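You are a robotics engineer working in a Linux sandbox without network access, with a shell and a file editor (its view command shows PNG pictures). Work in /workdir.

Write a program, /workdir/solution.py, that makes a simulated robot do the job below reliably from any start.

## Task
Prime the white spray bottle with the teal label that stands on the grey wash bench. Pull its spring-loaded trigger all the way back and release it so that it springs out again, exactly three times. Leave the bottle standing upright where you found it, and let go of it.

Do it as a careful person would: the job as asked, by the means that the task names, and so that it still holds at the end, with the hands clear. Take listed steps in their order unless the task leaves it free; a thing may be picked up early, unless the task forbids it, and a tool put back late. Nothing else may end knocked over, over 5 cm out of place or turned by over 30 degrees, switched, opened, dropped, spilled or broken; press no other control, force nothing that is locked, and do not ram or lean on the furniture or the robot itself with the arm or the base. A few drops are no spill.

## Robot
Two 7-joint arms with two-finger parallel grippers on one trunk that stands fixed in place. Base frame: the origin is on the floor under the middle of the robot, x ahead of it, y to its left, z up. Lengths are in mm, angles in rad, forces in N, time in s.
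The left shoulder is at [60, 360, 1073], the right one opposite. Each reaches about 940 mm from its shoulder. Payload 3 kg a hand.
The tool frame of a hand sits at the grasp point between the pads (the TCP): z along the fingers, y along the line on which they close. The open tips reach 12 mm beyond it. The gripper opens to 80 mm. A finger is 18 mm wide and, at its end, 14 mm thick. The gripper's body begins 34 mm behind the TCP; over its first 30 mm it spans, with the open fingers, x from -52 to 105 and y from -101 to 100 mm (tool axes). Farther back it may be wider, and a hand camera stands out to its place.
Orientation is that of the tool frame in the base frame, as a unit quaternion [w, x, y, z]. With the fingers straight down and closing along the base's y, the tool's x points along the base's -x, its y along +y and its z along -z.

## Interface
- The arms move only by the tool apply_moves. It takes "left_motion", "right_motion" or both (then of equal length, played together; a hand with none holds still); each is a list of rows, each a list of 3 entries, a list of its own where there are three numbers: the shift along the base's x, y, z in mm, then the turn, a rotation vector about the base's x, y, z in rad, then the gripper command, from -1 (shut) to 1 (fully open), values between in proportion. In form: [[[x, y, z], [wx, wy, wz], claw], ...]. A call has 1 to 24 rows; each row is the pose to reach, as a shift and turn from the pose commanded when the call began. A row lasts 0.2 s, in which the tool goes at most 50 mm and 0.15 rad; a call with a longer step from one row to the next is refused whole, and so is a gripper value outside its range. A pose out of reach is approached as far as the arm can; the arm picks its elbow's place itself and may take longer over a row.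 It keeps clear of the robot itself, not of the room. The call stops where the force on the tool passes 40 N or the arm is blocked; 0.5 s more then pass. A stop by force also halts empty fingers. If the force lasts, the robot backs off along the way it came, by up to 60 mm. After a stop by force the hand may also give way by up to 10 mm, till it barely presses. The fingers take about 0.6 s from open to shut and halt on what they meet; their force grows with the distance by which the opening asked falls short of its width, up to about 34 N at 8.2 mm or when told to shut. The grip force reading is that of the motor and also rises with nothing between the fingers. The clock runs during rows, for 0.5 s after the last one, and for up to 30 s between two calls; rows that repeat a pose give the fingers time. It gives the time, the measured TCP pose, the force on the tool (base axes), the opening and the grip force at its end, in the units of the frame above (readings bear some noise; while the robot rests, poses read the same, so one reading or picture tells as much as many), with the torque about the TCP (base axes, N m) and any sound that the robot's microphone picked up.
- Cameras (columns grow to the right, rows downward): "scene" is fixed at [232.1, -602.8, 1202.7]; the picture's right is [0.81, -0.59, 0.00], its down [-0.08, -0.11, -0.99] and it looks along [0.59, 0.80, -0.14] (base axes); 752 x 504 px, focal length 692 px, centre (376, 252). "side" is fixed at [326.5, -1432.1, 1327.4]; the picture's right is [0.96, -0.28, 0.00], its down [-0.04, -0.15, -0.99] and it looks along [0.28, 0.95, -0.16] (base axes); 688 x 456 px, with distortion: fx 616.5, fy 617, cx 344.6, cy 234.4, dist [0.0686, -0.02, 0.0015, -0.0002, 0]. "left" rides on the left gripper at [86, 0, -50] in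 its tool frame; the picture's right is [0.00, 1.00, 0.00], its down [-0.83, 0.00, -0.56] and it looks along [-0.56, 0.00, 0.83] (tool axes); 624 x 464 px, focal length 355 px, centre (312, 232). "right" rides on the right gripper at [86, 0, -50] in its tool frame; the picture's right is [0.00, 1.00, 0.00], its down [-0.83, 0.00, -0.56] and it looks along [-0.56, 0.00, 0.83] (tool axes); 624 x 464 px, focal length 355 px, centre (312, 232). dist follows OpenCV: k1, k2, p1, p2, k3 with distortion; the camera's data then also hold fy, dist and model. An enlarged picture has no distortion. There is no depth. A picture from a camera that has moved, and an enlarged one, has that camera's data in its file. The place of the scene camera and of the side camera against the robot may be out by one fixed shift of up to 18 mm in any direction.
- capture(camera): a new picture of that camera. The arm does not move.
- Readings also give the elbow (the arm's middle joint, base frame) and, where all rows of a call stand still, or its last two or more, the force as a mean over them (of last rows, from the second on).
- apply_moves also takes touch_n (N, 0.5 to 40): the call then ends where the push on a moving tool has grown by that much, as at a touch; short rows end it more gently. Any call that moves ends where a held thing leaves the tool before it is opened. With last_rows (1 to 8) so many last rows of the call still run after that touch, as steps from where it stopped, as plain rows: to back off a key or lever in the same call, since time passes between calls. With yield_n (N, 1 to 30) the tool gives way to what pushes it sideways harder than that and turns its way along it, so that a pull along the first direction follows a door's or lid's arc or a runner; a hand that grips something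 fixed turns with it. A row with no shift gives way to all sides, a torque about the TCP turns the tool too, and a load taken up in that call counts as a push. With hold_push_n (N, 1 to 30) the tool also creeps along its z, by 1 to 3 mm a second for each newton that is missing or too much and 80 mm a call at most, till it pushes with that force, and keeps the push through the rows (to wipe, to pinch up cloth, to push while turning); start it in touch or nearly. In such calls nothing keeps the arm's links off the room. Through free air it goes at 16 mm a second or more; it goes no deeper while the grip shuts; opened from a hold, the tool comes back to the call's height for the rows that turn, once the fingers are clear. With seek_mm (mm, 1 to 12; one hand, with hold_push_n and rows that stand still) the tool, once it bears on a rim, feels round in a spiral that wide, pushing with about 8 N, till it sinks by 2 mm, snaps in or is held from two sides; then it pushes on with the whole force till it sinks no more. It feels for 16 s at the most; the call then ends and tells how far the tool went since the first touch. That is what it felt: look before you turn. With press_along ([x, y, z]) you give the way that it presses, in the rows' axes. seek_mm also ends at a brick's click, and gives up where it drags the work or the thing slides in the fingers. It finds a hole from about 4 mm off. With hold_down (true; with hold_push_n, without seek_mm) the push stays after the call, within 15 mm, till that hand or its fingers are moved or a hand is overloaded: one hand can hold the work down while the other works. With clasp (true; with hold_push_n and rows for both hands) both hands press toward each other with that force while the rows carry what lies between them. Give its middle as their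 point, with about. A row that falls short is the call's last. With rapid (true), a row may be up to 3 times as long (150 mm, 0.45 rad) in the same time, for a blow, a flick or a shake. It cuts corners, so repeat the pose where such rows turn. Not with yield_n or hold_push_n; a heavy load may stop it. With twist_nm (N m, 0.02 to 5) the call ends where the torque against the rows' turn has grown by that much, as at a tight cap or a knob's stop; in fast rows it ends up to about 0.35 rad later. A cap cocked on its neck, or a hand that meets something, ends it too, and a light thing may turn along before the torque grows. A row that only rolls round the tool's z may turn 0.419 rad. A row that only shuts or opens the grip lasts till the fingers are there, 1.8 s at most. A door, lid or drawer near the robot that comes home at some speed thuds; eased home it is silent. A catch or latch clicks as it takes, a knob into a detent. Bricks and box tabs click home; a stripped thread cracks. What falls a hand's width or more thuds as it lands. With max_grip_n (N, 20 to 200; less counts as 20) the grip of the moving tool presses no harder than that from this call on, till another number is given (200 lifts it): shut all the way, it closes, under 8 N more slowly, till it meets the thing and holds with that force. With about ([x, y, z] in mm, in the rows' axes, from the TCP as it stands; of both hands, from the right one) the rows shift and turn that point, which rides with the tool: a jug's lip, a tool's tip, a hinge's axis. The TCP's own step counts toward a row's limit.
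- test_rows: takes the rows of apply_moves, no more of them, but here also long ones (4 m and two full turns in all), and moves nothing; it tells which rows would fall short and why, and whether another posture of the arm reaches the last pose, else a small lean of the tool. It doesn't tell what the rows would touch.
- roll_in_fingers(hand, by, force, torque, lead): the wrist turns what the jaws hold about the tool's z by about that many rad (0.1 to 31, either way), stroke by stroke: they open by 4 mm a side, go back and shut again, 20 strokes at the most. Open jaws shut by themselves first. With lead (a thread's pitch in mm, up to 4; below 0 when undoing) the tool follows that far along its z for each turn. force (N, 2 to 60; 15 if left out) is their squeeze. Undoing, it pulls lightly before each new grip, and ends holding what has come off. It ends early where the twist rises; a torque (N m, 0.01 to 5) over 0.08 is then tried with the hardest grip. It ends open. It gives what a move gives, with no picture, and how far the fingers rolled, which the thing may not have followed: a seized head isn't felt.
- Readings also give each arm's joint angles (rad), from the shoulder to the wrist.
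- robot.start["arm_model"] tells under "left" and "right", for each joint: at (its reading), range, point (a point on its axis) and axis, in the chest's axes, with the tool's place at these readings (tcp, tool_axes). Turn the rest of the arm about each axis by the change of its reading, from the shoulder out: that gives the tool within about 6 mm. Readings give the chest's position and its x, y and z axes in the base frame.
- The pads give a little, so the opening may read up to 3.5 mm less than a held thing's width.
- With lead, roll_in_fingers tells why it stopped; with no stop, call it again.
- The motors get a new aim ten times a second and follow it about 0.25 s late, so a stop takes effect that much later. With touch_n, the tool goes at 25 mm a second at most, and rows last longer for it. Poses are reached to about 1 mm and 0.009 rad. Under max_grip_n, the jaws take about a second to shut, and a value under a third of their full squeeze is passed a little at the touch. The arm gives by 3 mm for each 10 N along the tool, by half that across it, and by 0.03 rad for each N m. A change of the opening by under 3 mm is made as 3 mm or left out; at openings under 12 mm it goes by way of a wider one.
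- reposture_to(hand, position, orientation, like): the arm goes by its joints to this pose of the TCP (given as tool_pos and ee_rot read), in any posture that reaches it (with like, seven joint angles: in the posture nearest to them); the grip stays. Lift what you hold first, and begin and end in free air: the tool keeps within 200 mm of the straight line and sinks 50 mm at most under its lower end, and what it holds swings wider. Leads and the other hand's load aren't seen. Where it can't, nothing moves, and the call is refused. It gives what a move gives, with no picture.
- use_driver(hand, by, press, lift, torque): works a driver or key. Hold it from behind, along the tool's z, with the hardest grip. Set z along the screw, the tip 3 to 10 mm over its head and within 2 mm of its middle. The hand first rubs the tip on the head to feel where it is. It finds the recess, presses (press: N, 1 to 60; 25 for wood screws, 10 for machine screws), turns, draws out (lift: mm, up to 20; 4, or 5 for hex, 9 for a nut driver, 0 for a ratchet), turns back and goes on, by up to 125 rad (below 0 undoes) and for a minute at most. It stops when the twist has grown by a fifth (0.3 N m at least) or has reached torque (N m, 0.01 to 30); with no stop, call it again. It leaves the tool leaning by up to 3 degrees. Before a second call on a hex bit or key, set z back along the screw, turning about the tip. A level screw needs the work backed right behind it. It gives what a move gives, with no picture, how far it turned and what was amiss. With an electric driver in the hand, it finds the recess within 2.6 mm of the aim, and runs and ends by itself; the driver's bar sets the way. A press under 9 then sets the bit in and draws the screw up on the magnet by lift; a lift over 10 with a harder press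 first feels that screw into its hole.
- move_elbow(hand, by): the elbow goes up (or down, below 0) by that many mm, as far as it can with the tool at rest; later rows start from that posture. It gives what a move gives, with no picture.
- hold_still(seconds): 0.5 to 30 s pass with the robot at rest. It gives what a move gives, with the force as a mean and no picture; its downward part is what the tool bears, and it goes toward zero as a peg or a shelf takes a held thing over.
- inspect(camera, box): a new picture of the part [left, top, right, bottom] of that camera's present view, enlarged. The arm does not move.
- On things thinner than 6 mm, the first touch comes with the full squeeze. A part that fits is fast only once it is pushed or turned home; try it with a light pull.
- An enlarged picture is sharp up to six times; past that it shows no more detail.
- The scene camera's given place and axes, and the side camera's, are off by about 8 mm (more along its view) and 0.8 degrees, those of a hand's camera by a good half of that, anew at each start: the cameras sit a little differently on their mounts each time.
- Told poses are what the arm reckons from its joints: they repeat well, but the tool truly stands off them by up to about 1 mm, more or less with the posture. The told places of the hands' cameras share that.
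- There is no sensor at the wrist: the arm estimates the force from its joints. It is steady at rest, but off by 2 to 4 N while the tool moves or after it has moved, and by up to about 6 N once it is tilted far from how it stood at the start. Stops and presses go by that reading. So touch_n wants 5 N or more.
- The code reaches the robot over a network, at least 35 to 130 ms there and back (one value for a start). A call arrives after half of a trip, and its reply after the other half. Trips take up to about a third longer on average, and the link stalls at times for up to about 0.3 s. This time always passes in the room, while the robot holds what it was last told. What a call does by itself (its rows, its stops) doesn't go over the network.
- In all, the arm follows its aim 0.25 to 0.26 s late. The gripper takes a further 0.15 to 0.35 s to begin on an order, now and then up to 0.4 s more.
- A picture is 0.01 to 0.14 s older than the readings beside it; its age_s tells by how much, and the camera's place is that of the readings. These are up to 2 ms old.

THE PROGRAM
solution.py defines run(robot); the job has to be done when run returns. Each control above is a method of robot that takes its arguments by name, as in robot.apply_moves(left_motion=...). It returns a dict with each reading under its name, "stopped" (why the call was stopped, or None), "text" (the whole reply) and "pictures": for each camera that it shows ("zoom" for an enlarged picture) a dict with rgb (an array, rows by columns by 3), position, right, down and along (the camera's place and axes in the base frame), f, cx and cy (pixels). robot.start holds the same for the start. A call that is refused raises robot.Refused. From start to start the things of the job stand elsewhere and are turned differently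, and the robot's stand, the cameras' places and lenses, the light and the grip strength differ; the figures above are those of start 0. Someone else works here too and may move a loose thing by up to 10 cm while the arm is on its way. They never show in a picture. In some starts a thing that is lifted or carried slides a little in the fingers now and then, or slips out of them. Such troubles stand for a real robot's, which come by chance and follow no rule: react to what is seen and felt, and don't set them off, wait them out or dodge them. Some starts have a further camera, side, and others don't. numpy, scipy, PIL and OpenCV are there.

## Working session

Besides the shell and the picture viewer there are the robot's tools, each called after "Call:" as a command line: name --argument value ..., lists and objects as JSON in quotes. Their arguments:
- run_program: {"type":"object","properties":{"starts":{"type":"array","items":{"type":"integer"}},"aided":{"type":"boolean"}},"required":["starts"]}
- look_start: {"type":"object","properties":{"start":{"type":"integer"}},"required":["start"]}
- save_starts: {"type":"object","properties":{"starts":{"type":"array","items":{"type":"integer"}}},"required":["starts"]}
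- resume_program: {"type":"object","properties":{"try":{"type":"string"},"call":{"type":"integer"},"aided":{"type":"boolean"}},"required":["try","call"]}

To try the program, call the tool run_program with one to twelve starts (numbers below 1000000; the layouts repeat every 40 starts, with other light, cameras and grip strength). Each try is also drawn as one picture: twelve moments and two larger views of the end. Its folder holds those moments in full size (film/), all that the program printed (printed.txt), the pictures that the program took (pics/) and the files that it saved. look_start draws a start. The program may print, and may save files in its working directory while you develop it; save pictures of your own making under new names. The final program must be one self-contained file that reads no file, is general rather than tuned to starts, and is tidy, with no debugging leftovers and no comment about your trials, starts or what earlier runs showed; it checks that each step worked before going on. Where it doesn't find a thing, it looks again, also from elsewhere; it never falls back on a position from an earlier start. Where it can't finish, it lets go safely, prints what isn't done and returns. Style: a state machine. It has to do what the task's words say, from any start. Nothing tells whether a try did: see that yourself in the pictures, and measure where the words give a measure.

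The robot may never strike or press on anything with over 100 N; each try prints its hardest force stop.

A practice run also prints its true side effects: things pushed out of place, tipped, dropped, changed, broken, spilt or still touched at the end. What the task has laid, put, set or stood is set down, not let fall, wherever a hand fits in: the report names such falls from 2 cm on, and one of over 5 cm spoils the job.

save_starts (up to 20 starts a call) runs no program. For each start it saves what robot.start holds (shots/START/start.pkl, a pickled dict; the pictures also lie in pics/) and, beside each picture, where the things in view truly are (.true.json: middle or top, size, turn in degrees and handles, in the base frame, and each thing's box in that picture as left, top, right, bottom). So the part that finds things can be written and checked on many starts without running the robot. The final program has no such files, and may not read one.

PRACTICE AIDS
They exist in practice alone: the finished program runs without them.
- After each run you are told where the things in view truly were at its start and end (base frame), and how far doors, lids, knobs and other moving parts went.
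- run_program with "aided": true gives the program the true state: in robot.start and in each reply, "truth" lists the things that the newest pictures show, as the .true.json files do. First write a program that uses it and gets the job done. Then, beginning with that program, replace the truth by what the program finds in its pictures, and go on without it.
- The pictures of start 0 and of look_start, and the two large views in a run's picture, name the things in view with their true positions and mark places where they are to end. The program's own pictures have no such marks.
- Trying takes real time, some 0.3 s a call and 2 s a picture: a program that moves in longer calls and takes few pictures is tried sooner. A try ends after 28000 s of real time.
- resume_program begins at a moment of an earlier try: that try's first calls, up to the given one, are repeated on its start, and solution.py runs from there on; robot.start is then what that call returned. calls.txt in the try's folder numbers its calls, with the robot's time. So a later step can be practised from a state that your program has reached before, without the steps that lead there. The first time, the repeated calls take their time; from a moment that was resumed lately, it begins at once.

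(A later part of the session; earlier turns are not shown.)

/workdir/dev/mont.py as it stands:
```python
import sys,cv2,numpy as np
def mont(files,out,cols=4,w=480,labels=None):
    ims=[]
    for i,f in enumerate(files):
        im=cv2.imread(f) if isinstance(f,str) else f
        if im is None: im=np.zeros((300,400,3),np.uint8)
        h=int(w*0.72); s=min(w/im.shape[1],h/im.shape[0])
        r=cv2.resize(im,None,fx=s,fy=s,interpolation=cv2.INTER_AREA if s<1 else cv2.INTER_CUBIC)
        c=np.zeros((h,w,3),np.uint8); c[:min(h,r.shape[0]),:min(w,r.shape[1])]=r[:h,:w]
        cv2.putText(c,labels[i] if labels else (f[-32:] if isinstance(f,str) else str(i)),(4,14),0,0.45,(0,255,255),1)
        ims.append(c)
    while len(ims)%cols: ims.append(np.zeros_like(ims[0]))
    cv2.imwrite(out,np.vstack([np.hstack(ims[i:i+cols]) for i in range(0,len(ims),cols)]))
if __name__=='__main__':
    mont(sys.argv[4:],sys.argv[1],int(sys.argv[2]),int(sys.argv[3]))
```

Call:
run_program --starts '[212,213,214,215,216,217,218,219,220,221,222,223]'

```text
start 212: the program ran to its end; ended at 60 s after 48 calls; force stops 0; side effects: none; picture: runs/019_start212/film.png
truly, at the start (base frame, mm): spray bottle trigger middle [842.0, 77.0, 1085.0], turned to -0.0 degrees (shut 0.0, open 20.0); spray bottle middle [868.0, 51.0, 995.0], turned -45.0 degrees; washing machine start button middle [578.0, 317.0, 760.0], slid to -0.0 (shut 0.0, open 2.0)
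truly, at the end (base frame, mm): spray bottle trigger middle [836.0, 82.0, 1085.0], turned to -0.0 degrees (shut 0.0, open 20.0); spray bottle middle [862.0, 56.0, 995.0], turned -45.0 degrees; nail brush middle [1068.0, 64.0, 877.0], turned -35.0 degrees; washing machine power button middle [504.0, 391.0, 760.0], slid to -0.0 (shut 0.0, open 2.0)
truly, parts that move: spray bottle trigger turns from 0 (shut) to 20 (open) degrees: -0 at the start, -0 to 20 on the way, -0 at the end; washing machine start button slides from 0 (shut) to 2 (open) mm: -0 at the start, -0 to -0 on the way, -0 at the end; washing machine power button slides from 0 (shut) to 2 (open) mm: -0 at the start, -0 to -0 on the way, -0 at the end
Pull 1: jaws at 53.4 mm
Pull 2: jaws at 53.4 mm
Pull 3: jaws at 53.4 mm
Done: 3 pulls; the bottle stands free, 8 mm from where it stood.

start 213: the program ran to its end; ended at 59 s after 48 calls; force stops 0; side effects: none; picture: runs/019_start213/film.png
truly, at the start (base frame, mm): spray bottle trigger middle [877.0, -29.0, 1085.0], turned to -0.0 degrees (shut 0.0, open 20.0); washing machine start button middle [614.0, 211.0, 760.0], slid to -0.0 (shut 0.0, open 2.0); washing machine power button middle [539.0, 285.0, 760.0], slid to -0.0 (shut 0.0, open 2.0); washing machine program dial middle [424.0, 389.0, 776.0], turned to -0.0 degrees (shut 0.0, open 315.0); spray bottle middle [903.0, -55.0, 995.0], turned -45.0 degrees
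truly, at the end (base frame, mm): spray bottle trigger middle [872.0, -25.0, 1085.0], turned to -0.0 degrees (shut 0.0, open 20.0); spray bottle middle [898.0, -51.0, 995.0], turned -45.0 degrees; nail brush middle [1103.0, -42.0, 877.0], turned -35.0 degrees; washing machine program dial middle [424.0, 389.0, 776.0], turned to -0.0 degrees (shut 0.0, open 315.0); hand towel middle [622.0, 580.0, 861.0], its own corners [[378.0, 525.0, 853.0], [385.0, 519.0, 859.0], [386.0, 514.0, 864.0], [394.0, 532.0, 870.0]], 26% lying open
truly, parts that move: spray bottle trigger turns from 0 (shut) to 20 (open) degrees: -0 at the start, -0 to 20 on the way, -0 at the end; washing machine start button slides from 0 (shut) to 2 (open) mm: -0 at the start, -0 to -0 on the way, -0 at the end; washing machine power button slides from 0 (shut) to 2 (open) mm: -0 at the start, -0 to -0 on the way, -0 at the end; washing machine program dial turns from 0 (shut) to 315 (open) degrees: -0 at the start, -0 to -0 on the way, -0 at the end
Pull 1: jaws at 53.3 mm
Pull 2: jaws at 53.6 mm
Pull 3: jaws at 53.3 mm
Done: 3 pulls; the bottle stands free, 7 mm from where it stood.

start 214: the program ran to its end; ended at 62 s after 50 calls; force stops 0; side effects: none; picture: runs/019_start214/film.png
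truly, at the start (base frame, mm): spray bottle trigger middle [877.0, 42.0, 1085.0], turned to -0.0 degrees (shut 0.0, open 20.0); washing machine start button middle [614.0, 281.0, 760.0], slid to -0.0 (shut 0.0, open 2.0); washing machine power button middle [539.0, 355.0, 760.0], slid to -0.0 (shut 0.0, open 2.0)
truly, at the end (base frame, mm): spray bottle trigger middle [875.0, 36.0, 1085.0], turned to -0.0 degrees (shut 0.0, open 20.0); spray bottle middle [903.0, 12.0, 995.0], turned -41.0 degrees; nail brush middle [1103.0, 28.0, 877.0], turned -35.0 degrees; washing machine program dial middle [424.0, 459.0, 776.0], turned to -0.0 degrees (shut 0.0, open 315.0); washing machine power button middle [539.0, 355.0, 760.0], slid to -0.0 (shut 0.0, open 2.0)
truly, parts that move: spray bottle trigger turns from 0 (shut) to 20 (open) degrees: -0 at the start, -0 to 20 on the way, -0 at the end; washing machine start button slides from 0 (shut) to 2 (open) mm: -0 at the start, -0 to -0 on the way, -0 at the end; washing machine power button slides from 0 (shut) to 2 (open) mm: -0 at the start, -0 to -0 on the way, -0 at the end; washing machine program dial turns from 0 (shut) to 315 (open) degrees: -0 at the start, -0 to -0 on the way, -0 at the end
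Pull 1: jaws at 53.6 mm
Pull 2: jaws at 53.6 mm
Pull 3: jaws at 53.4 mm
Done: 3 pulls; the bottle stands free, 4 mm from where it stood.

start 215: the program ran to its end; ended at 59 s after 48 calls; force stops 0; side effects: none; picture: runs/019_start215/film.png
truly, at the start (base frame, mm): spray bottle trigger middle [842.0, 7.0, 1085.0], turned to -0.0 degrees (shut 0.0, open 20.0); washing machine start button middle [578.0, 246.0, 760.0], slid to -0.0 (shut 0.0, open 2.0); washing machine power button middle [504.0, 320.0, 760.0], slid to -0.0 (shut 0.0, open 2.0); spray bottle middle [868.0, -19.0, 995.0], turned -45.0 degrees; washing machine program dial middle [389.0, 424.0, 776.0], turned to -0.0 degrees (shut 0.0, open 315.0)
truly, at the end (base frame, mm): spray bottle trigger middle [836.0, 11.0, 1085.0], turned to -0.0 degrees (shut 0.0, open 20.0); spray bottle middle [862.0, -15.0, 995.0], turned -45.0 degrees; nail brush middle [1068.0, -7.0, 877.0], turned -35.0 degrees; washing machine program dial middle [389.0, 424.0, 776.0], turned to -0.0 degrees (shut 0.0, open 315.0); washing machine power button middle [504.0, 320.0, 760.0], slid to -0.0 (shut 0.0, open 2.0)
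truly, parts that move: spray bottle trigger turns from 0 (shut) to 20 (open) degrees: -0 at the start, -0 to 20 on the way, -0 at the end; washing machine start button slides from 0 (shut) to 2 (open) mm: -0 at the start, -0 to -0 on the way, -0 at the end; washing machine power button slides from 0 (shut) to 2 (open) mm: -0 at the start, -0 to -0 on the way, -0 at the end; washing machine program dial turns from 0 (shut) to 315 (open) degrees: -0 at the start, -0 to -0 on the way, -0 at the end
Pull 1: jaws at 53.4 mm
Pull 2: jaws at 53.4 mm
Pull 3: jaws at 53.5 mm
Done: 3 pulls; the bottle stands free, 8 mm from where it stood.

start 216: the program ran to its end; ended at 63 s after 46 calls; force stops 0; side effects: none; picture: runs/019_start216/film.png
truly, at the start (base frame, mm): spray bottle trigger middle [842.0, 6.0, 1085.0], turned to -0.0 degrees (shut 0.0, open 20.0); washing machine start button middle [578.0, 246.0, 760.0], slid to -0.0 (shut 0.0, open 2.0); washing machine power button middle [504.0, 320.0, 760.0], slid to -0.0 (shut 0.0, open 2.0); spray bottle middle [868.0, -19.0, 995.0], turned -45.0 degrees; washing machine program dial middle [389.0, 424.0, 776.0], turned to -0.0 degrees (shut 0.0, open 315.0)
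truly, at the end (base frame, mm): spray bottle trigger middle [839.0, 8.0, 1085.0], turned to -0.0 degrees (shut 0.0, open 20.0); spray bottle middle [865.0, -18.0, 995.0], turned -45.0 degrees; nail brush middle [1068.0, -7.0, 877.0], turned -35.0 degrees; washing machine program dial middle [389.0, 424.0, 776.0], turned to -0.0 degrees (shut 0.0, open 315.0); washing machine power button middle [504.0, 320.0, 760.0], slid to -0.0 (shut 0.0, open 2.0)
truly, parts that move: spray bottle trigger turns from 0 (shut) to 20 (open) degrees: -0 at the start, -0 to 20 on the way, -0 at the end; washing machine start button slides from 0 (shut) to 2 (open) mm: -0 at the start, -0 to -0 on the way, -0 at the end; washing machine power button slides from 0 (shut) to 2 (open) mm: -0 at the start, -0 to -0 on the way, -0 at the end; washing machine program dial turns from 0 (shut) to 315 (open) degrees: -0 at the start, -0 to -0 on the way, -0 at the end
Pull 1: jaws at 53.4 mm
Pull 2: jaws at 53.4 mm
Pull 3: jaws at 53.4 mm
Done: 3 pulls; the bottle stands free, 4 mm from where it stood.

start 217: the program ran to its end; ended at 56 s after 44 calls; force stops 0; side effects: none; picture: runs/019_start217/film.png
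truly, at the start (base frame, mm): spray bottle trigger middle [807.0, -29.0, 1085.0], turned to -0.0 degrees (shut 0.0, open 20.0); washing machine start button middle [543.0, 211.0, 760.0], slid to -0.0 (shut 0.0, open 2.0); washing machine power button middle [469.0, 285.0, 760.0], slid to -0.0 (shut 0.0, open 2.0); spray bottle middle [833.0, -55.0, 995.0], turned -45.0 degrees
truly, at the end (base frame, mm): spray bottle trigger middle [805.0, -28.0, 1085.0], turned to -0.0 degrees (shut 0.0, open 20.0); spray bottle middle [831.0, -54.0, 995.0], turned -45.0 degrees; nail brush middle [1032.0, -42.0, 877.0], turned -35.0 degrees; hand towel middle [552.0, 580.0, 861.0], its own corners [[307.0, 525.0, 853.0], [314.0, 519.0, 859.0], [315.0, 514.0, 864.0], [323.0, 532.0, 870.0]], 26% lying open; washing machine program dial middle [353.0, 389.0, 776.0], turned to -0.0 degrees (shut 0.0, open 315.0); washing machine power button middle [469.0, 285.0, 760.0], slid to -0.0 (shut 0.0, open 2.0)
truly, parts that move: spray bottle trigger turns from 0 (shut) to 20 (open) degrees: -0 at the start, -0 to 20 on the way, -0 at the end; washing machine start button slides from 0 (shut) to 2 (open) mm: -0 at the start, -0 to -0 on the way, -0 at the end; washing machine power button slides from 0 (shut) to 2 (open) mm: -0 at the start, -0 to -0 on the way, -0 at the end; washing machine program dial turns from 0 (shut) to 315 (open) degrees: -0 at the start, -0 to -0 on the way, -0 at the end
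Pull 1: jaws at 53.5 mm
Pull 2: jaws at 53.8 mm
Pull 3: jaws at 53.5 mm
Done: 3 pulls; the bottle stands free, 2 mm from where it stood.

start 218: the program ran to its end; ended at 59 s after 46 calls; force stops 0; side effects: none; picture: runs/019_start218/film.png
truly, at the start (base frame, mm): spray bottle trigger middle [877.0, 42.0, 1085.0], turned to -0.0 degrees (shut 0.0, open 20.0); washing machine power button middle [539.0, 356.0, 760.0], slid to -0.0 (shut 0.0, open 2.0); washing machine start button middle [614.0, 281.0, 760.0], slid to -0.0 (shut 0.0, open 2.0); washing machine program dial middle [424.0, 459.0, 776.0], turned to -0.0 degrees (shut 0.0, open 315.0)
truly, at the end (base frame, mm): spray bottle trigger middle [874.0, 44.0, 1085.0], turned to -0.0 degrees (shut 0.0, open 20.0); spray bottle middle [899.0, 18.0, 995.0], turned -45.0 degrees; nail brush middle [1103.0, 28.0, 877.0], turned -35.0 degrees; washing machine program dial middle [424.0, 459.0, 776.0], turned to -0.0 degrees (shut 0.0, open 315.0); washing machine power button middle [539.0, 356.0, 760.0], slid to -0.0 (shut 0.0, open 2.0)
truly, parts that move: spray bottle trigger turns from 0 (shut) to 20 (open) degrees: -0 at the start, -0 to 20 on the way, -0 at the end; washing machine power button slides from 0 (shut) to 2 (open) mm: -0 at the start, -0 to -0 on the way, -0 at the end; washing machine start button slides from 0 (shut) to 2 (open) mm: -0 at the start, -0 to -0 on the way, -0 at the end; washing machine program dial turns from 0 (shut) to 315 (open) degrees: -0 at the start, -0 to -0 on the way, -0 at the end
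Pull 1: jaws at 53.6 mm
Pull 2: jaws at 53.6 mm
Pull 3: jaws at 53.6 mm
Done: 3 pulls; the bottle stands free, 4 mm from where it stood.

start 219: the program ran to its end; ended at 53 s after 44 calls; force stops 0; side effects: none; picture: runs/019_start219/film.png
truly, at the start (base frame, mm): spray bottle trigger middle [807.0, 42.0, 1085.0], turned to -0.0 degrees (shut 0.0, open 20.0); spray bottle middle [833.0, 16.0, 995.0], turned -45.0 degrees; washing machine start button middle [543.0, 281.0, 760.0], slid to -0.0 (shut 0.0, open 2.0); washing machine power button middle [469.0, 356.0, 760.0], slid to -0.0 (shut 0.0, open 2.0)
truly, at the end (base frame, mm): spray bottle trigger middle [805.0, 42.0, 1085.0], turned to -0.0 degrees (shut 0.0, open 20.0); spray bottle middle [831.0, 17.0, 995.0], turned -45.0 degrees; nail brush middle [1032.0, 28.0, 877.0], turned -35.0 degrees; washing machine power button middle [469.0, 356.0, 760.0], slid to -0.0 (shut 0.0, open 2.0); washing machine program dial middle [353.0, 459.0, 776.0], turned to -0.0 degrees (shut 0.0, open 315.0)
truly, parts that move: spray bottle trigger turns from 0 (shut) to 20 (open) degrees: -0 at the start, -0 to 20 on the way, -0 at the end; washing machine start button slides from 0 (shut) to 2 (open) mm: -0 at the start, -0 to -0 on the way, -0 at the end; washing machine power button slides from 0 (shut) to 2 (open) mm: -0 at the start, -0 to -0 on the way, -0 at the end; washing machine program dial turns from 0 (shut) to 315 (open) degrees: -0 at the start, -0 to -0 on the way, -0 at the end
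Pull 1: jaws at 53.3 mm
Pull 2: jaws at 53.5 mm
Pull 3: jaws at 53.5 mm
Done: 3 pulls; the bottle stands free, 2 mm from where it stood.

start 220: the program ran to its end; ended at 58 s after 46 calls; force stops 0; side effects: none; picture: runs/019_start220/film.png
truly, at the start (base frame, mm): spray bottle trigger middle [842.0, -64.0, 1085.0], turned to -0.0 degrees (shut 0.0, open 20.0); washing machine start button middle [578.0, 175.0, 760.0], slid to -0.0 (shut 0.0, open 2.0); spray bottle middle [868.0, -90.0, 995.0], turned -45.0 degrees; washing machine power button middle [504.0, 249.0, 760.0], slid to -0.0 (shut 0.0, open 2.0)
truly, at the end (base frame, mm): spray bottle trigger middle [837.0, -61.0, 1085.0], turned to -0.0 degrees (shut 0.0, open 20.0); spray bottle middle [863.0, -87.0, 995.0], turned -45.0 degrees; nail brush middle [1068.0, -78.0, 877.0], turned -35.0 degrees; hand towel middle [587.0, 545.0, 861.0], its own corners [[342.0, 489.0, 853.0], [349.0, 484.0, 859.0], [350.0, 479.0, 864.0], [359.0, 496.0, 870.0]], 26% lying open; washing machine program dial middle [389.0, 353.0, 776.0], turned to -0.0 degrees (shut 0.0, open 315.0)
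truly, parts that move: spray bottle trigger turns from 0 (shut) to 20 (open) degrees: -0 at the start, -0 to 20 on the way, -0 at the end; washing machine start button slides from 0 (shut) to 2 (open) mm: -0 at the start, -0 to -0 on the way, -0 at the end; washing machine power button slides from 0 (shut) to 2 (open) mm: -0 at the start, -0 to -0 on the way, -0 at the end; washing machine program dial turns from 0 (shut) to 315 (open) degrees: -0 at the start, -0 to -0 on the way, -0 at the end
Pull 1: jaws at 53.6 mm
Pull 2: jaws at 53.4 mm
Pull 3: jaws at 53.4 mm
Done: 3 pulls; the bottle stands free, 6 mm from where it stood.

start 221: the program ran to its end; ended at 61 s after 46 calls; force stops 0; side effects: none; picture: runs/019_start221/film.png
truly, at the start (base frame, mm): spray bottle trigger middle [807.0, -29.0, 1085.0], turned to -0.0 degrees (shut 0.0, open 20.0); washing machine power button middle [469.0, 285.0, 760.0], slid to -0.0 (shut 0.0, open 2.0); washing machine start button middle [543.0, 211.0, 760.0], slid to -0.0 (shut 0.0, open 2.0); spray bottle middle [833.0, -55.0, 995.0], turned -45.0 degrees; washing machine program dial middle [353.0, 389.0, 776.0], turned to -0.0 degrees (shut 0.0, open 315.0)
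truly, at the end (base frame, mm): spray bottle trigger middle [803.0, -26.0, 1085.0], turned to -0.0 degrees (shut 0.0, open 20.0); spray bottle middle [829.0, -52.0, 995.0], turned -45.0 degrees; nail brush middle [1032.0, -42.0, 877.0], turned -35.0 degrees; hand towel middle [552.0, 580.0, 861.0], its own corners [[307.0, 525.0, 853.0], [314.0, 519.0, 859.0], [315.0, 514.0, 864.0], [323.0, 532.0, 870.0]], 26% lying open; washing machine program dial middle [353.0, 389.0, 776.0], turned to -0.0 degrees (shut 0.0, open 315.0); washing machine power button middle [469.0, 285.0, 760.0], slid to -0.0 (shut 0.0, open 2.0)
truly, parts that move: spray bottle trigger turns from 0 (shut) to 20 (open) degrees: -0 at the start, -0 to 20 on the way, -0 at the end; washing machine power button slides from 0 (shut) to 2 (open) mm: -0 at the start, -0 to -0 on the way, -0 at the end; washing machine start button slides from 0 (shut) to 2 (open) mm: -0 at the start, -0 to -0 on the way, -0 at the end; washing machine program dial turns from 0 (shut) to 315 (open) degrees: -0 at the start, -0 to -0 on the way, -0 at the end
Pull 1: jaws at 53.1 mm
Pull 2: jaws at 53.4 mm
Pull 3: jaws at 53.4 mm
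Done: 3 pulls; the bottle stands free, 5 mm from where it stood.

start 222: the program ran to its end; ended at 58 s after 46 calls; force stops 0; side effects: none; picture: runs/019_start222/film.png
truly, at the start (base frame, mm): spray bottle trigger middle [807.0, -29.0, 1085.0], turned to -0.0 degrees (shut 0.0, open 20.0); washing machine start button middle [543.0, 211.0, 760.0], slid to -0.0 (shut 0.0, open 2.0); spray bottle middle [833.0, -55.0, 995.0], turned -45.0 degrees; washing machine power button middle [469.0, 285.0, 760.0], slid to -0.0 (shut 0.0, open 2.0); face cloth middle [961.0, 193.0, 869.0], its own corners [[976.0, 374.0, 863.0], [789.0, 180.0, 863.0], [972.0, 41.0, 863.0], [1124.0, 168.0, 863.0]], 73% lying open; hand towel middle [552.0, 580.0, 861.0], its own corners [[307.0, 525.0, 853.0], [314.0, 519.0, 859.0], [315.0, 514.0, 864.0], [323.0, 532.0, 870.0]], 26% lying open
truly, at the end (base frame, mm): spray bottle trigger middle [803.0, -27.0, 1085.0], turned to -0.0 degrees (shut 0.0, open 20.0); spray bottle middle [830.0, -53.0, 995.0], turned -44.0 degrees; nail brush middle [1032.0, -42.0, 877.0], turned -35.0 degrees; hand towel middle [552.0, 580.0, 861.0], its own corners [[307.0, 525.0, 853.0], [314.0, 519.0, 859.0], [315.0, 514.0, 864.0], [323.0, 532.0, 870.0]], 26% lying open; washing machine program dial middle [353.0, 389.0, 776.0], turned to -0.0 degrees (shut 0.0, open 315.0); washing machine power button middle [469.0, 285.0, 760.0], slid to -0.0 (shut 0.0, open 2.0)
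truly, parts that move: spray bottle trigger turns from 0 (shut) to 20 (open) degrees: -0 at the start, -0 to 20 on the way, -0 at the end; washing machine start button slides from 0 (shut) to 2 (open) mm: -0 at the start, -0 to -0 on the way, -0 at the end; washing machine power button slides from 0 (shut) to 2 (open) mm: -0 at the start, -0 to -0 on the way, -0 at the end; washing machine program dial turns from 0 (shut) to 315 (open) degrees: -0 at the start, -0 to -0 on the way, -0 at the end
Pull 1: jaws at 53.4 mm
Pull 2: jaws at 53.8 mm
Pull 3: jaws at 53.4 mm
Done: 3 pulls; the bottle stands free, 3 mm from where it stood.

start 223: the program ran to its end; ended at 59 s after 48 calls; force stops 0; side effects: none; picture: runs/019_start223/film.png
truly, at the start (base frame, mm): spray bottle trigger middle [807.0, 42.0, 1085.0], turned to -0.0 degrees (shut 0.0, open 20.0); washing machine start button middle [543.0, 281.0, 760.0], slid to -0.0 (shut 0.0, open 2.0); washing machine power button middle [469.0, 356.0, 760.0], slid to -0.0 (shut 0.0, open 2.0); hand towel middle [552.0, 651.0, 861.0], its own corners [[307.0, 595.0, 853.0], [314.0, 590.0, 859.0], [315.0, 585.0, 864.0], [323.0, 603.0, 870.0]], 26% lying open; washing machine program dial middle [353.0, 459.0, 776.0], turned to -0.0 degrees (shut 0.0, open 315.0); spray bottle middle [833.0, 16.0, 995.0], turned -45.0 degrees
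truly, at the end (base frame, mm): spray bottle trigger middle [802.0, 46.0, 1085.0], turned to -0.0 degrees (shut 0.0, open 20.0); spray bottle middle [828.0, 20.0, 995.0], turned -45.0 degrees; nail brush middle [1032.0, 28.0, 877.0], turned -35.0 degrees; washing machine power button middle [469.0, 356.0, 760.0], slid to -0.0 (shut 0.0, open 2.0); washing machine program dial middle [353.0, 459.0, 776.0], turned to -0.0 degrees (shut 0.0, open 315.0)
truly, parts that move: spray bottle trigger turns from 0 (shut) to 20 (open) degrees: -0 at the start, -0 to 20 on the way, -0 at the end; washing machine start button slides from 0 (shut) to 2 (open) mm: -0 at the start, -0 to -0 on the way, -0 at the end; washing machine power button slides from 0 (shut) to 2 (open) mm: -0 at the start, -0 to -0 on the way, -0 at the end; washing machine program dial turns from 0 (shut) to 315 (open) degrees: -0 at the start, -0 to -0 on the way, -0 at the end
Pull 1: jaws at 53.3 mm
Pull 2: jaws at 53.3 mm
Pull 3: jaws at 53.3 mm
Done: 3 pulls; the bottle stands free, 7 mm from where it stood.
```

```bash
cd /workdir && f=$(ls runs/019_start214/pics/*_right.png | tail -n +6) && python3 dev/mont.py dev/m214.png 4 310 $f
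```

```text
(no output)
```

View /workdir/dev/m214.png

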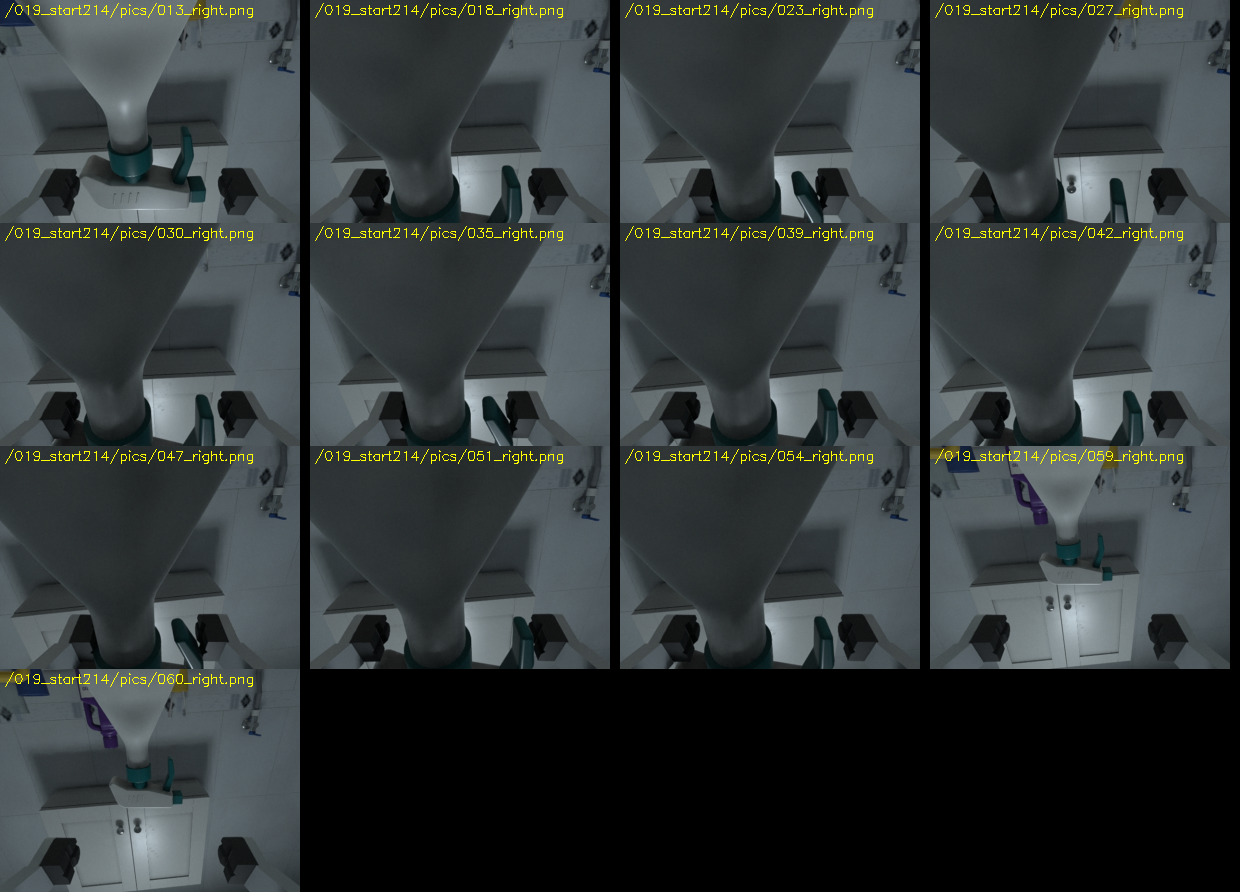

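Call:
run_program --starts '[224,225,226,227,228,229,230,231]'

```text
start 224: the program ran to its end; ended at 59 s after 48 calls; force stops 0; side effects: none; picture: runs/020_start224/film.png
truly, at the start (base frame, mm): spray bottle trigger middle [842.0, 6.0, 1085.0], turned to -0.0 degrees (shut 0.0, open 20.0); washing machine start button middle [578.0, 246.0, 760.0], slid to -0.0 (shut 0.0, open 2.0); washing machine power button middle [504.0, 320.0, 760.0], slid to -0.0 (shut 0.0, open 2.0); spray bottle middle [868.0, -19.0, 995.0], turned -45.0 degrees; washing machine program dial middle [389.0, 424.0, 776.0], turned to -0.0 degrees (shut 0.0, open 315.0)
truly, at the end (base frame, mm): spray bottle trigger middle [838.0, 10.0, 1085.0], turned to -0.0 degrees (shut 0.0, open 20.0); spray bottle middle [864.0, -16.0, 995.0], turned -45.0 degrees; nail brush middle [1068.0, -7.0, 877.0], turned -35.0 degrees; washing machine program dial middle [389.0, 424.0, 776.0], turned to -0.0 degrees (shut 0.0, open 315.0); washing machine power button middle [504.0, 320.0, 760.0], slid to -0.0 (shut 0.0, open 2.0)
truly, parts that move: spray bottle trigger turns from 0 (shut) to 20 (open) degrees: -0 at the start, -0 to 20 on the way, -0 at the end; washing machine start button slides from 0 (shut) to 2 (open) mm: -0 at the start, -0 to -0 on the way, -0 at the end; washing machine power button slides from 0 (shut) to 2 (open) mm: -0 at the start, -0 to -0 on the way, -0 at the end; washing machine program dial turns from 0 (shut) to 315 (open) degrees: -0 at the start, -0 to -0 on the way, -0 at the end
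Pull 1: jaws at 53.3 mm
Pull 2: jaws at 53.3 mm
Pull 3: jaws at 53.6 mm
Done: 3 pulls; the bottle stands free, 5 mm from where it stood.

start 225: the program ran to its end; ended at 56 s after 46 calls; force stops 0; side effects: none; picture: runs/020_start225/film.png
truly, at the start (base frame, mm): spray bottle trigger middle [807.0, -29.0, 1085.0], turned to -0.0 degrees (shut 0.0, open 20.0); spray bottle middle [833.0, -55.0, 995.0], turned -45.0 degrees; face cloth middle [961.0, 193.0, 869.0], its own corners [[976.0, 374.0, 863.0], [789.0, 180.0, 863.0], [972.0, 41.0, 863.0], [1124.0, 168.0, 863.0]], 73% lying open; washing machine power button middle [469.0, 285.0, 760.0], slid to -0.0 (shut 0.0, open 2.0)
truly, at the end (base frame, mm): spray bottle trigger middle [803.0, -26.0, 1085.0], turned to -0.0 degrees (shut 0.0, open 20.0); spray bottle middle [829.0, -52.0, 995.0], turned -45.0 degrees; nail brush middle [1032.0, -42.0, 877.0], turned -35.0 degrees; hand towel middle [552.0, 580.0, 861.0], its own corners [[307.0, 525.0, 853.0], [314.0, 519.0, 859.0], [315.0, 514.0, 864.0], [323.0, 532.0, 870.0]], 26% lying open; washing machine power button middle [469.0, 285.0, 760.0], slid to -0.0 (shut 0.0, open 2.0)
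truly, parts that move: spray bottle trigger turns from 0 (shut) to 20 (open) degrees: -0 at the start, -0 to 20 on the way, -0 at the end; washing machine power button slides from 0 (shut) to 2 (open) mm: -0 at the start, -0 to -0 on the way, -0 at the end
Pull 1: jaws at 53.3 mm
Pull 2: jaws at 53.3 mm
Pull 3: jaws at 53.3 mm
Done: 3 pulls; the bottle stands free, 5 mm from where it stood.

start 226: the program ran to its end; ended at 60 s after 48 calls; force stops 0; side effects: none; picture: runs/020_start226/film.png
truly, at the start (base frame, mm): spray bottle trigger middle [807.0, 42.0, 1085.0], turned to -0.0 degrees (shut 0.0, open 20.0); spray bottle middle [833.0, 16.0, 995.0], turned -45.0 degrees; washing machine start button middle [543.0, 281.0, 760.0], slid to -0.0 (shut 0.0, open 2.0); washing machine power button middle [469.0, 356.0, 760.0], slid to -0.0 (shut 0.0, open 2.0)
truly, at the end (base frame, mm): spray bottle trigger middle [801.0, 47.0, 1085.0], turned to -0.0 degrees (shut 0.0, open 20.0); spray bottle middle [827.0, 21.0, 995.0], turned -46.0 degrees; nail brush middle [1032.0, 28.0, 877.0], turned -35.0 degrees; washing machine power button middle [469.0, 356.0, 760.0], slid to -0.0 (shut 0.0, open 2.0)
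truly, parts that move: spray bottle trigger turns from 0 (shut) to 20 (open) degrees: -0 at the start, -0 to 20 on the way, -0 at the end; washing machine start button slides from 0 (shut) to 2 (open) mm: -0 at the start, -0 to -0 on the way, -0 at the end; washing machine power button slides from 0 (shut) to 2 (open) mm: -0 at the start, -0 to -0 on the way, -0 at the end
Pull 1: jaws at 53.6 mm
Pull 2: jaws at 53.2 mm
Pull 3: jaws at 53.4 mm
Done: 3 pulls; the bottle stands free, 8 mm from where it stood.

start 227: the program ran to its end; ended at 55 s after 46 calls; force stops 0; side effects: none; picture: runs/020_start227/film.png
truly, at the start (base frame, mm): spray bottle trigger middle [807.0, -29.0, 1085.0], turned to -0.0 degrees (shut 0.0, open 20.0); washing machine start button middle [543.0, 211.0, 760.0], slid to -0.0 (shut 0.0, open 2.0); washing machine power button middle [469.0, 285.0, 760.0], slid to -0.0 (shut 0.0, open 2.0); spray bottle middle [833.0, -55.0, 995.0], turned -45.0 degrees; washing machine program dial middle [353.0, 389.0, 776.0], turned to -0.0 degrees (shut 0.0, open 315.0)
truly, at the end (base frame, mm): spray bottle trigger middle [802.0, -27.0, 1085.0], turned to -0.0 degrees (shut 0.0, open 20.0); spray bottle middle [828.0, -52.0, 995.0], turned -44.0 degrees; nail brush middle [1032.0, -42.0, 877.0], turned -35.0 degrees; hand towel middle [552.0, 580.0, 861.0], its own corners [[307.0, 525.0, 853.0], [314.0, 519.0, 859.0], [315.0, 514.0, 864.0], [323.0, 532.0, 870.0]], 26% lying open; washing machine program dial middle [353.0, 389.0, 776.0], turned to -0.0 degrees (shut 0.0, open 315.0); washing machine power button middle [469.0, 285.0, 760.0], slid to -0.0 (shut 0.0, open 2.0)
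truly, parts that move: spray bottle trigger turns from 0 (shut) to 20 (open) degrees: -0 at the start, -0 to 20 on the way, -0 at the end; washing machine start button slides from 0 (shut) to 2 (open) mm: -0 at the start, -0 to -0 on the way, -0 at the end; washing machine power button slides from 0 (shut) to 2 (open) mm: -0 at the start, -0 to -0 on the way, -0 at the end; washing machine program dial turns from 0 (shut) to 315 (open) degrees: -0 at the start, -0 to -0 on the way, -0 at the end
Pull 1: jaws at 53.2 mm
Pull 2: jaws at 53.5 mm
Pull 3: jaws at 53.5 mm
Done: 3 pulls; the bottle stands free, 6 mm from where it stood.

start 228: the program ran to its end; ended at 62 s after 48 calls; force stops 0; side effects: none; picture: runs/020_start228/film.png
truly, at the start (base frame, mm): spray bottle trigger middle [807.0, 42.0, 1085.0], turned to -0.0 degrees (shut 0.0, open 20.0); spray bottle middle [833.0, 16.0, 995.0], turned -45.0 degrees; washing machine start button middle [543.0, 281.0, 760.0], slid to -0.0 (shut 0.0, open 2.0); washing machine power button middle [469.0, 356.0, 760.0], slid to -0.0 (shut 0.0, open 2.0); face cloth middle [961.0, 264.0, 869.0], its own corners [[976.0, 445.0, 863.0], [789.0, 251.0, 863.0], [972.0, 111.0, 863.0], [1124.0, 239.0, 863.0]], 73% lying open
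truly, at the end (base frame, mm): spray bottle trigger middle [803.0, 44.0, 1085.0], turned to -0.0 degrees (shut 0.0, open 20.0); spray bottle middle [829.0, 18.0, 995.0], turned -44.0 degrees; nail brush middle [1032.0, 28.0, 877.0], turned -35.0 degrees; washing machine power button middle [469.0, 356.0, 760.0], slid to -0.0 (shut 0.0, open 2.0); washing machine program dial middle [353.0, 459.0, 776.0], turned to -0.0 degrees (shut 0.0, open 315.0)
truly, parts that move: spray bottle trigger turns from 0 (shut) to 20 (open) degrees: -0 at the start, -0 to 20 on the way, -0 at the end; washing machine start button slides from 0 (shut) to 2 (open) mm: -0 at the start, -0 to -0 on the way, -0 at the end; washing machine power button slides from 0 (shut) to 2 (open) mm: -0 at the start, -0 to -0 on the way, -0 at the end; washing machine program dial turns from 0 (shut) to 315 (open) degrees: -0 at the start, -0 to -0 on the way, -0 at the end
Pull 1: jaws at 53.6 mm
Pull 2: jaws at 53.6 mm
Pull 3: jaws at 53.6 mm
Done: 3 pulls; the bottle stands free, 4 mm from where it stood.

start 229: the program ran to its end; ended at 61 s after 48 calls; force stops 0; side effects: none; picture: runs/020_start229/film.png
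truly, at the start (base frame, mm): spray bottle trigger middle [877.0, -29.0, 1085.0], turned to -0.0 degrees (shut 0.0, open 20.0); washing machine power button middle [539.0, 285.0, 760.0], slid to -0.0 (shut 0.0, open 2.0); washing machine start button middle [614.0, 211.0, 760.0], slid to -0.0 (shut 0.0, open 2.0); washing machine program dial middle [424.0, 389.0, 776.0], turned to -0.0 degrees (shut 0.0, open 315.0)
truly, at the end (base frame, mm): spray bottle trigger middle [875.0, -27.0, 1085.0], turned to -0.0 degrees (shut 0.0, open 20.0); spray bottle middle [901.0, -53.0, 995.0], turned -45.0 degrees; nail brush middle [1103.0, -42.0, 877.0], turned -35.0 degrees; washing machine program dial middle [424.0, 389.0, 776.0], turned to -0.0 degrees (shut 0.0, open 315.0); hand towel middle [622.0, 580.0, 861.0], its own corners [[378.0, 525.0, 853.0], [385.0, 519.0, 859.0], [386.0, 514.0, 864.0], [394.0, 532.0, 870.0]], 26% lying open
truly, parts that move: spray bottle trigger turns from 0 (shut) to 20 (open) degrees: -0 at the start, -0 to 20 on the way, -0 at the end; washing machine power button slides from 0 (shut) to 2 (open) mm: -0 at the start, -0 to -0 on the way, -0 at the end; washing machine start button slides from 0 (shut) to 2 (open) mm: -0 at the start, -0 to -0 on the way, -0 at the end; washing machine program dial turns from 0 (shut) to 315 (open) degrees: -0 at the start, -0 to -0 on the way, -0 at the end
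Pull 1: jaws at 53.6 mm
Pull 2: jaws at 53.6 mm
Pull 3: jaws at 53.6 mm
Done: 3 pulls; the bottle stands free, 4 mm from where it stood.

start 230: the program ran to its end; ended at 57 s after 46 calls; force stops 0; side effects: none; picture: runs/020_start230/film.png
truly, at the start (base frame, mm): spray bottle trigger middle [877.0, -29.0, 1085.0], turned to -0.0 degrees (shut 0.0, open 20.0); washing machine power button middle [539.0, 285.0, 760.0], slid to -0.0 (shut 0.0, open 2.0); washing machine start button middle [614.0, 211.0, 760.0], slid to -0.0 (shut 0.0, open 2.0); spray bottle middle [903.0, -55.0, 995.0], turned -45.0 degrees; washing machine program dial middle [424.0, 389.0, 776.0], turned to -0.0 degrees (shut 0.0, open 315.0)
truly, at the end (base frame, mm): spray bottle trigger middle [873.0, -26.0, 1085.0], turned to -0.0 degrees (shut 0.0, open 20.0); spray bottle middle [899.0, -52.0, 995.0], turned -45.0 degrees; nail brush middle [1103.0, -42.0, 877.0], turned -35.0 degrees; washing machine program dial middle [424.0, 389.0, 776.0], turned to -0.0 degrees (shut 0.0, open 315.0); hand towel middle [622.0, 580.0, 861.0], its own corners [[378.0, 525.0, 853.0], [385.0, 519.0, 859.0], [386.0, 514.0, 864.0], [394.0, 532.0, 870.0]], 26% lying open
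truly, parts that move: spray bottle trigger turns from 0 (shut) to 20 (open) degrees: -0 at the start, -0 to 20 on the way, -0 at the end; washing machine power button slides from 0 (shut) to 2 (open) mm: -0 at the start, -0 to -0 on the way, -0 at the end; washing machine start button slides from 0 (shut) to 2 (open) mm: -0 at the start, -0 to -0 on the way, -0 at the end; washing machine program dial turns from 0 (shut) to 315 (open) degrees: -0 at the start, -0 to -0 on the way, -0 at the end
Pull 1: jaws at 53.5 mm
Pull 2: jaws at 53.2 mm
Pull 3: jaws at 53.2 mm
Done: 3 pulls; the bottle stands free, 6 mm from where it stood.

start 231: the program ran to its end; ended at 55 s after 46 calls; force stops 0; side effects: none; picture: runs/020_start231/film.png
truly, at the start (base frame, mm): spray bottle trigger middle [842.0, 7.0, 1085.0], turned to -0.0 degrees (shut 0.0, open 20.0); washing machine start button middle [578.0, 246.0, 760.0], slid to -0.0 (shut 0.0, open 2.0); washing machine power button middle [504.0, 320.0, 760.0], slid to -0.0 (shut 0.0, open 2.0); spray bottle middle [868.0, -19.0, 995.0], turned -45.0 degrees; washing machine program dial middle [389.0, 424.0, 776.0], turned to -0.0 degrees (shut 0.0, open 315.0)
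truly, at the end (base frame, mm): spray bottle trigger middle [838.0, 9.0, 1085.0], turned to -0.0 degrees (shut 0.0, open 20.0); spray bottle middle [864.0, -17.0, 995.0], turned -45.0 degrees; nail brush middle [1068.0, -7.0, 877.0], turned -35.0 degrees; washing machine program dial middle [389.0, 424.0, 776.0], turned to -0.0 degrees (shut 0.0, open 315.0); washing machine power button middle [504.0, 320.0, 760.0], slid to -0.0 (shut 0.0, open 2.0)
truly, parts that move: spray bottle trigger turns from 0 (shut) to 20 (open) degrees: -0 at the start, -0 to 20 on the way, -0 at the end; washing machine start button slides from 0 (shut) to 2 (open) mm: -0 at the start, -0 to -0 on the way, -0 at the end; washing machine power button slides from 0 (shut) to 2 (open) mm: -0 at the start, -0 to -0 on the way, -0 at the end; washing machine program dial turns from 0 (shut) to 315 (open) degrees: -0 at the start, -0 to -0 on the way, -0 at the end
Pull 1: jaws at 53.6 mm
Pull 2: jaws at 53.6 mm
Pull 3: jaws at 53.6 mm
Done: 3 pulls; the bottle stands free, 5 mm from where it stood.
```

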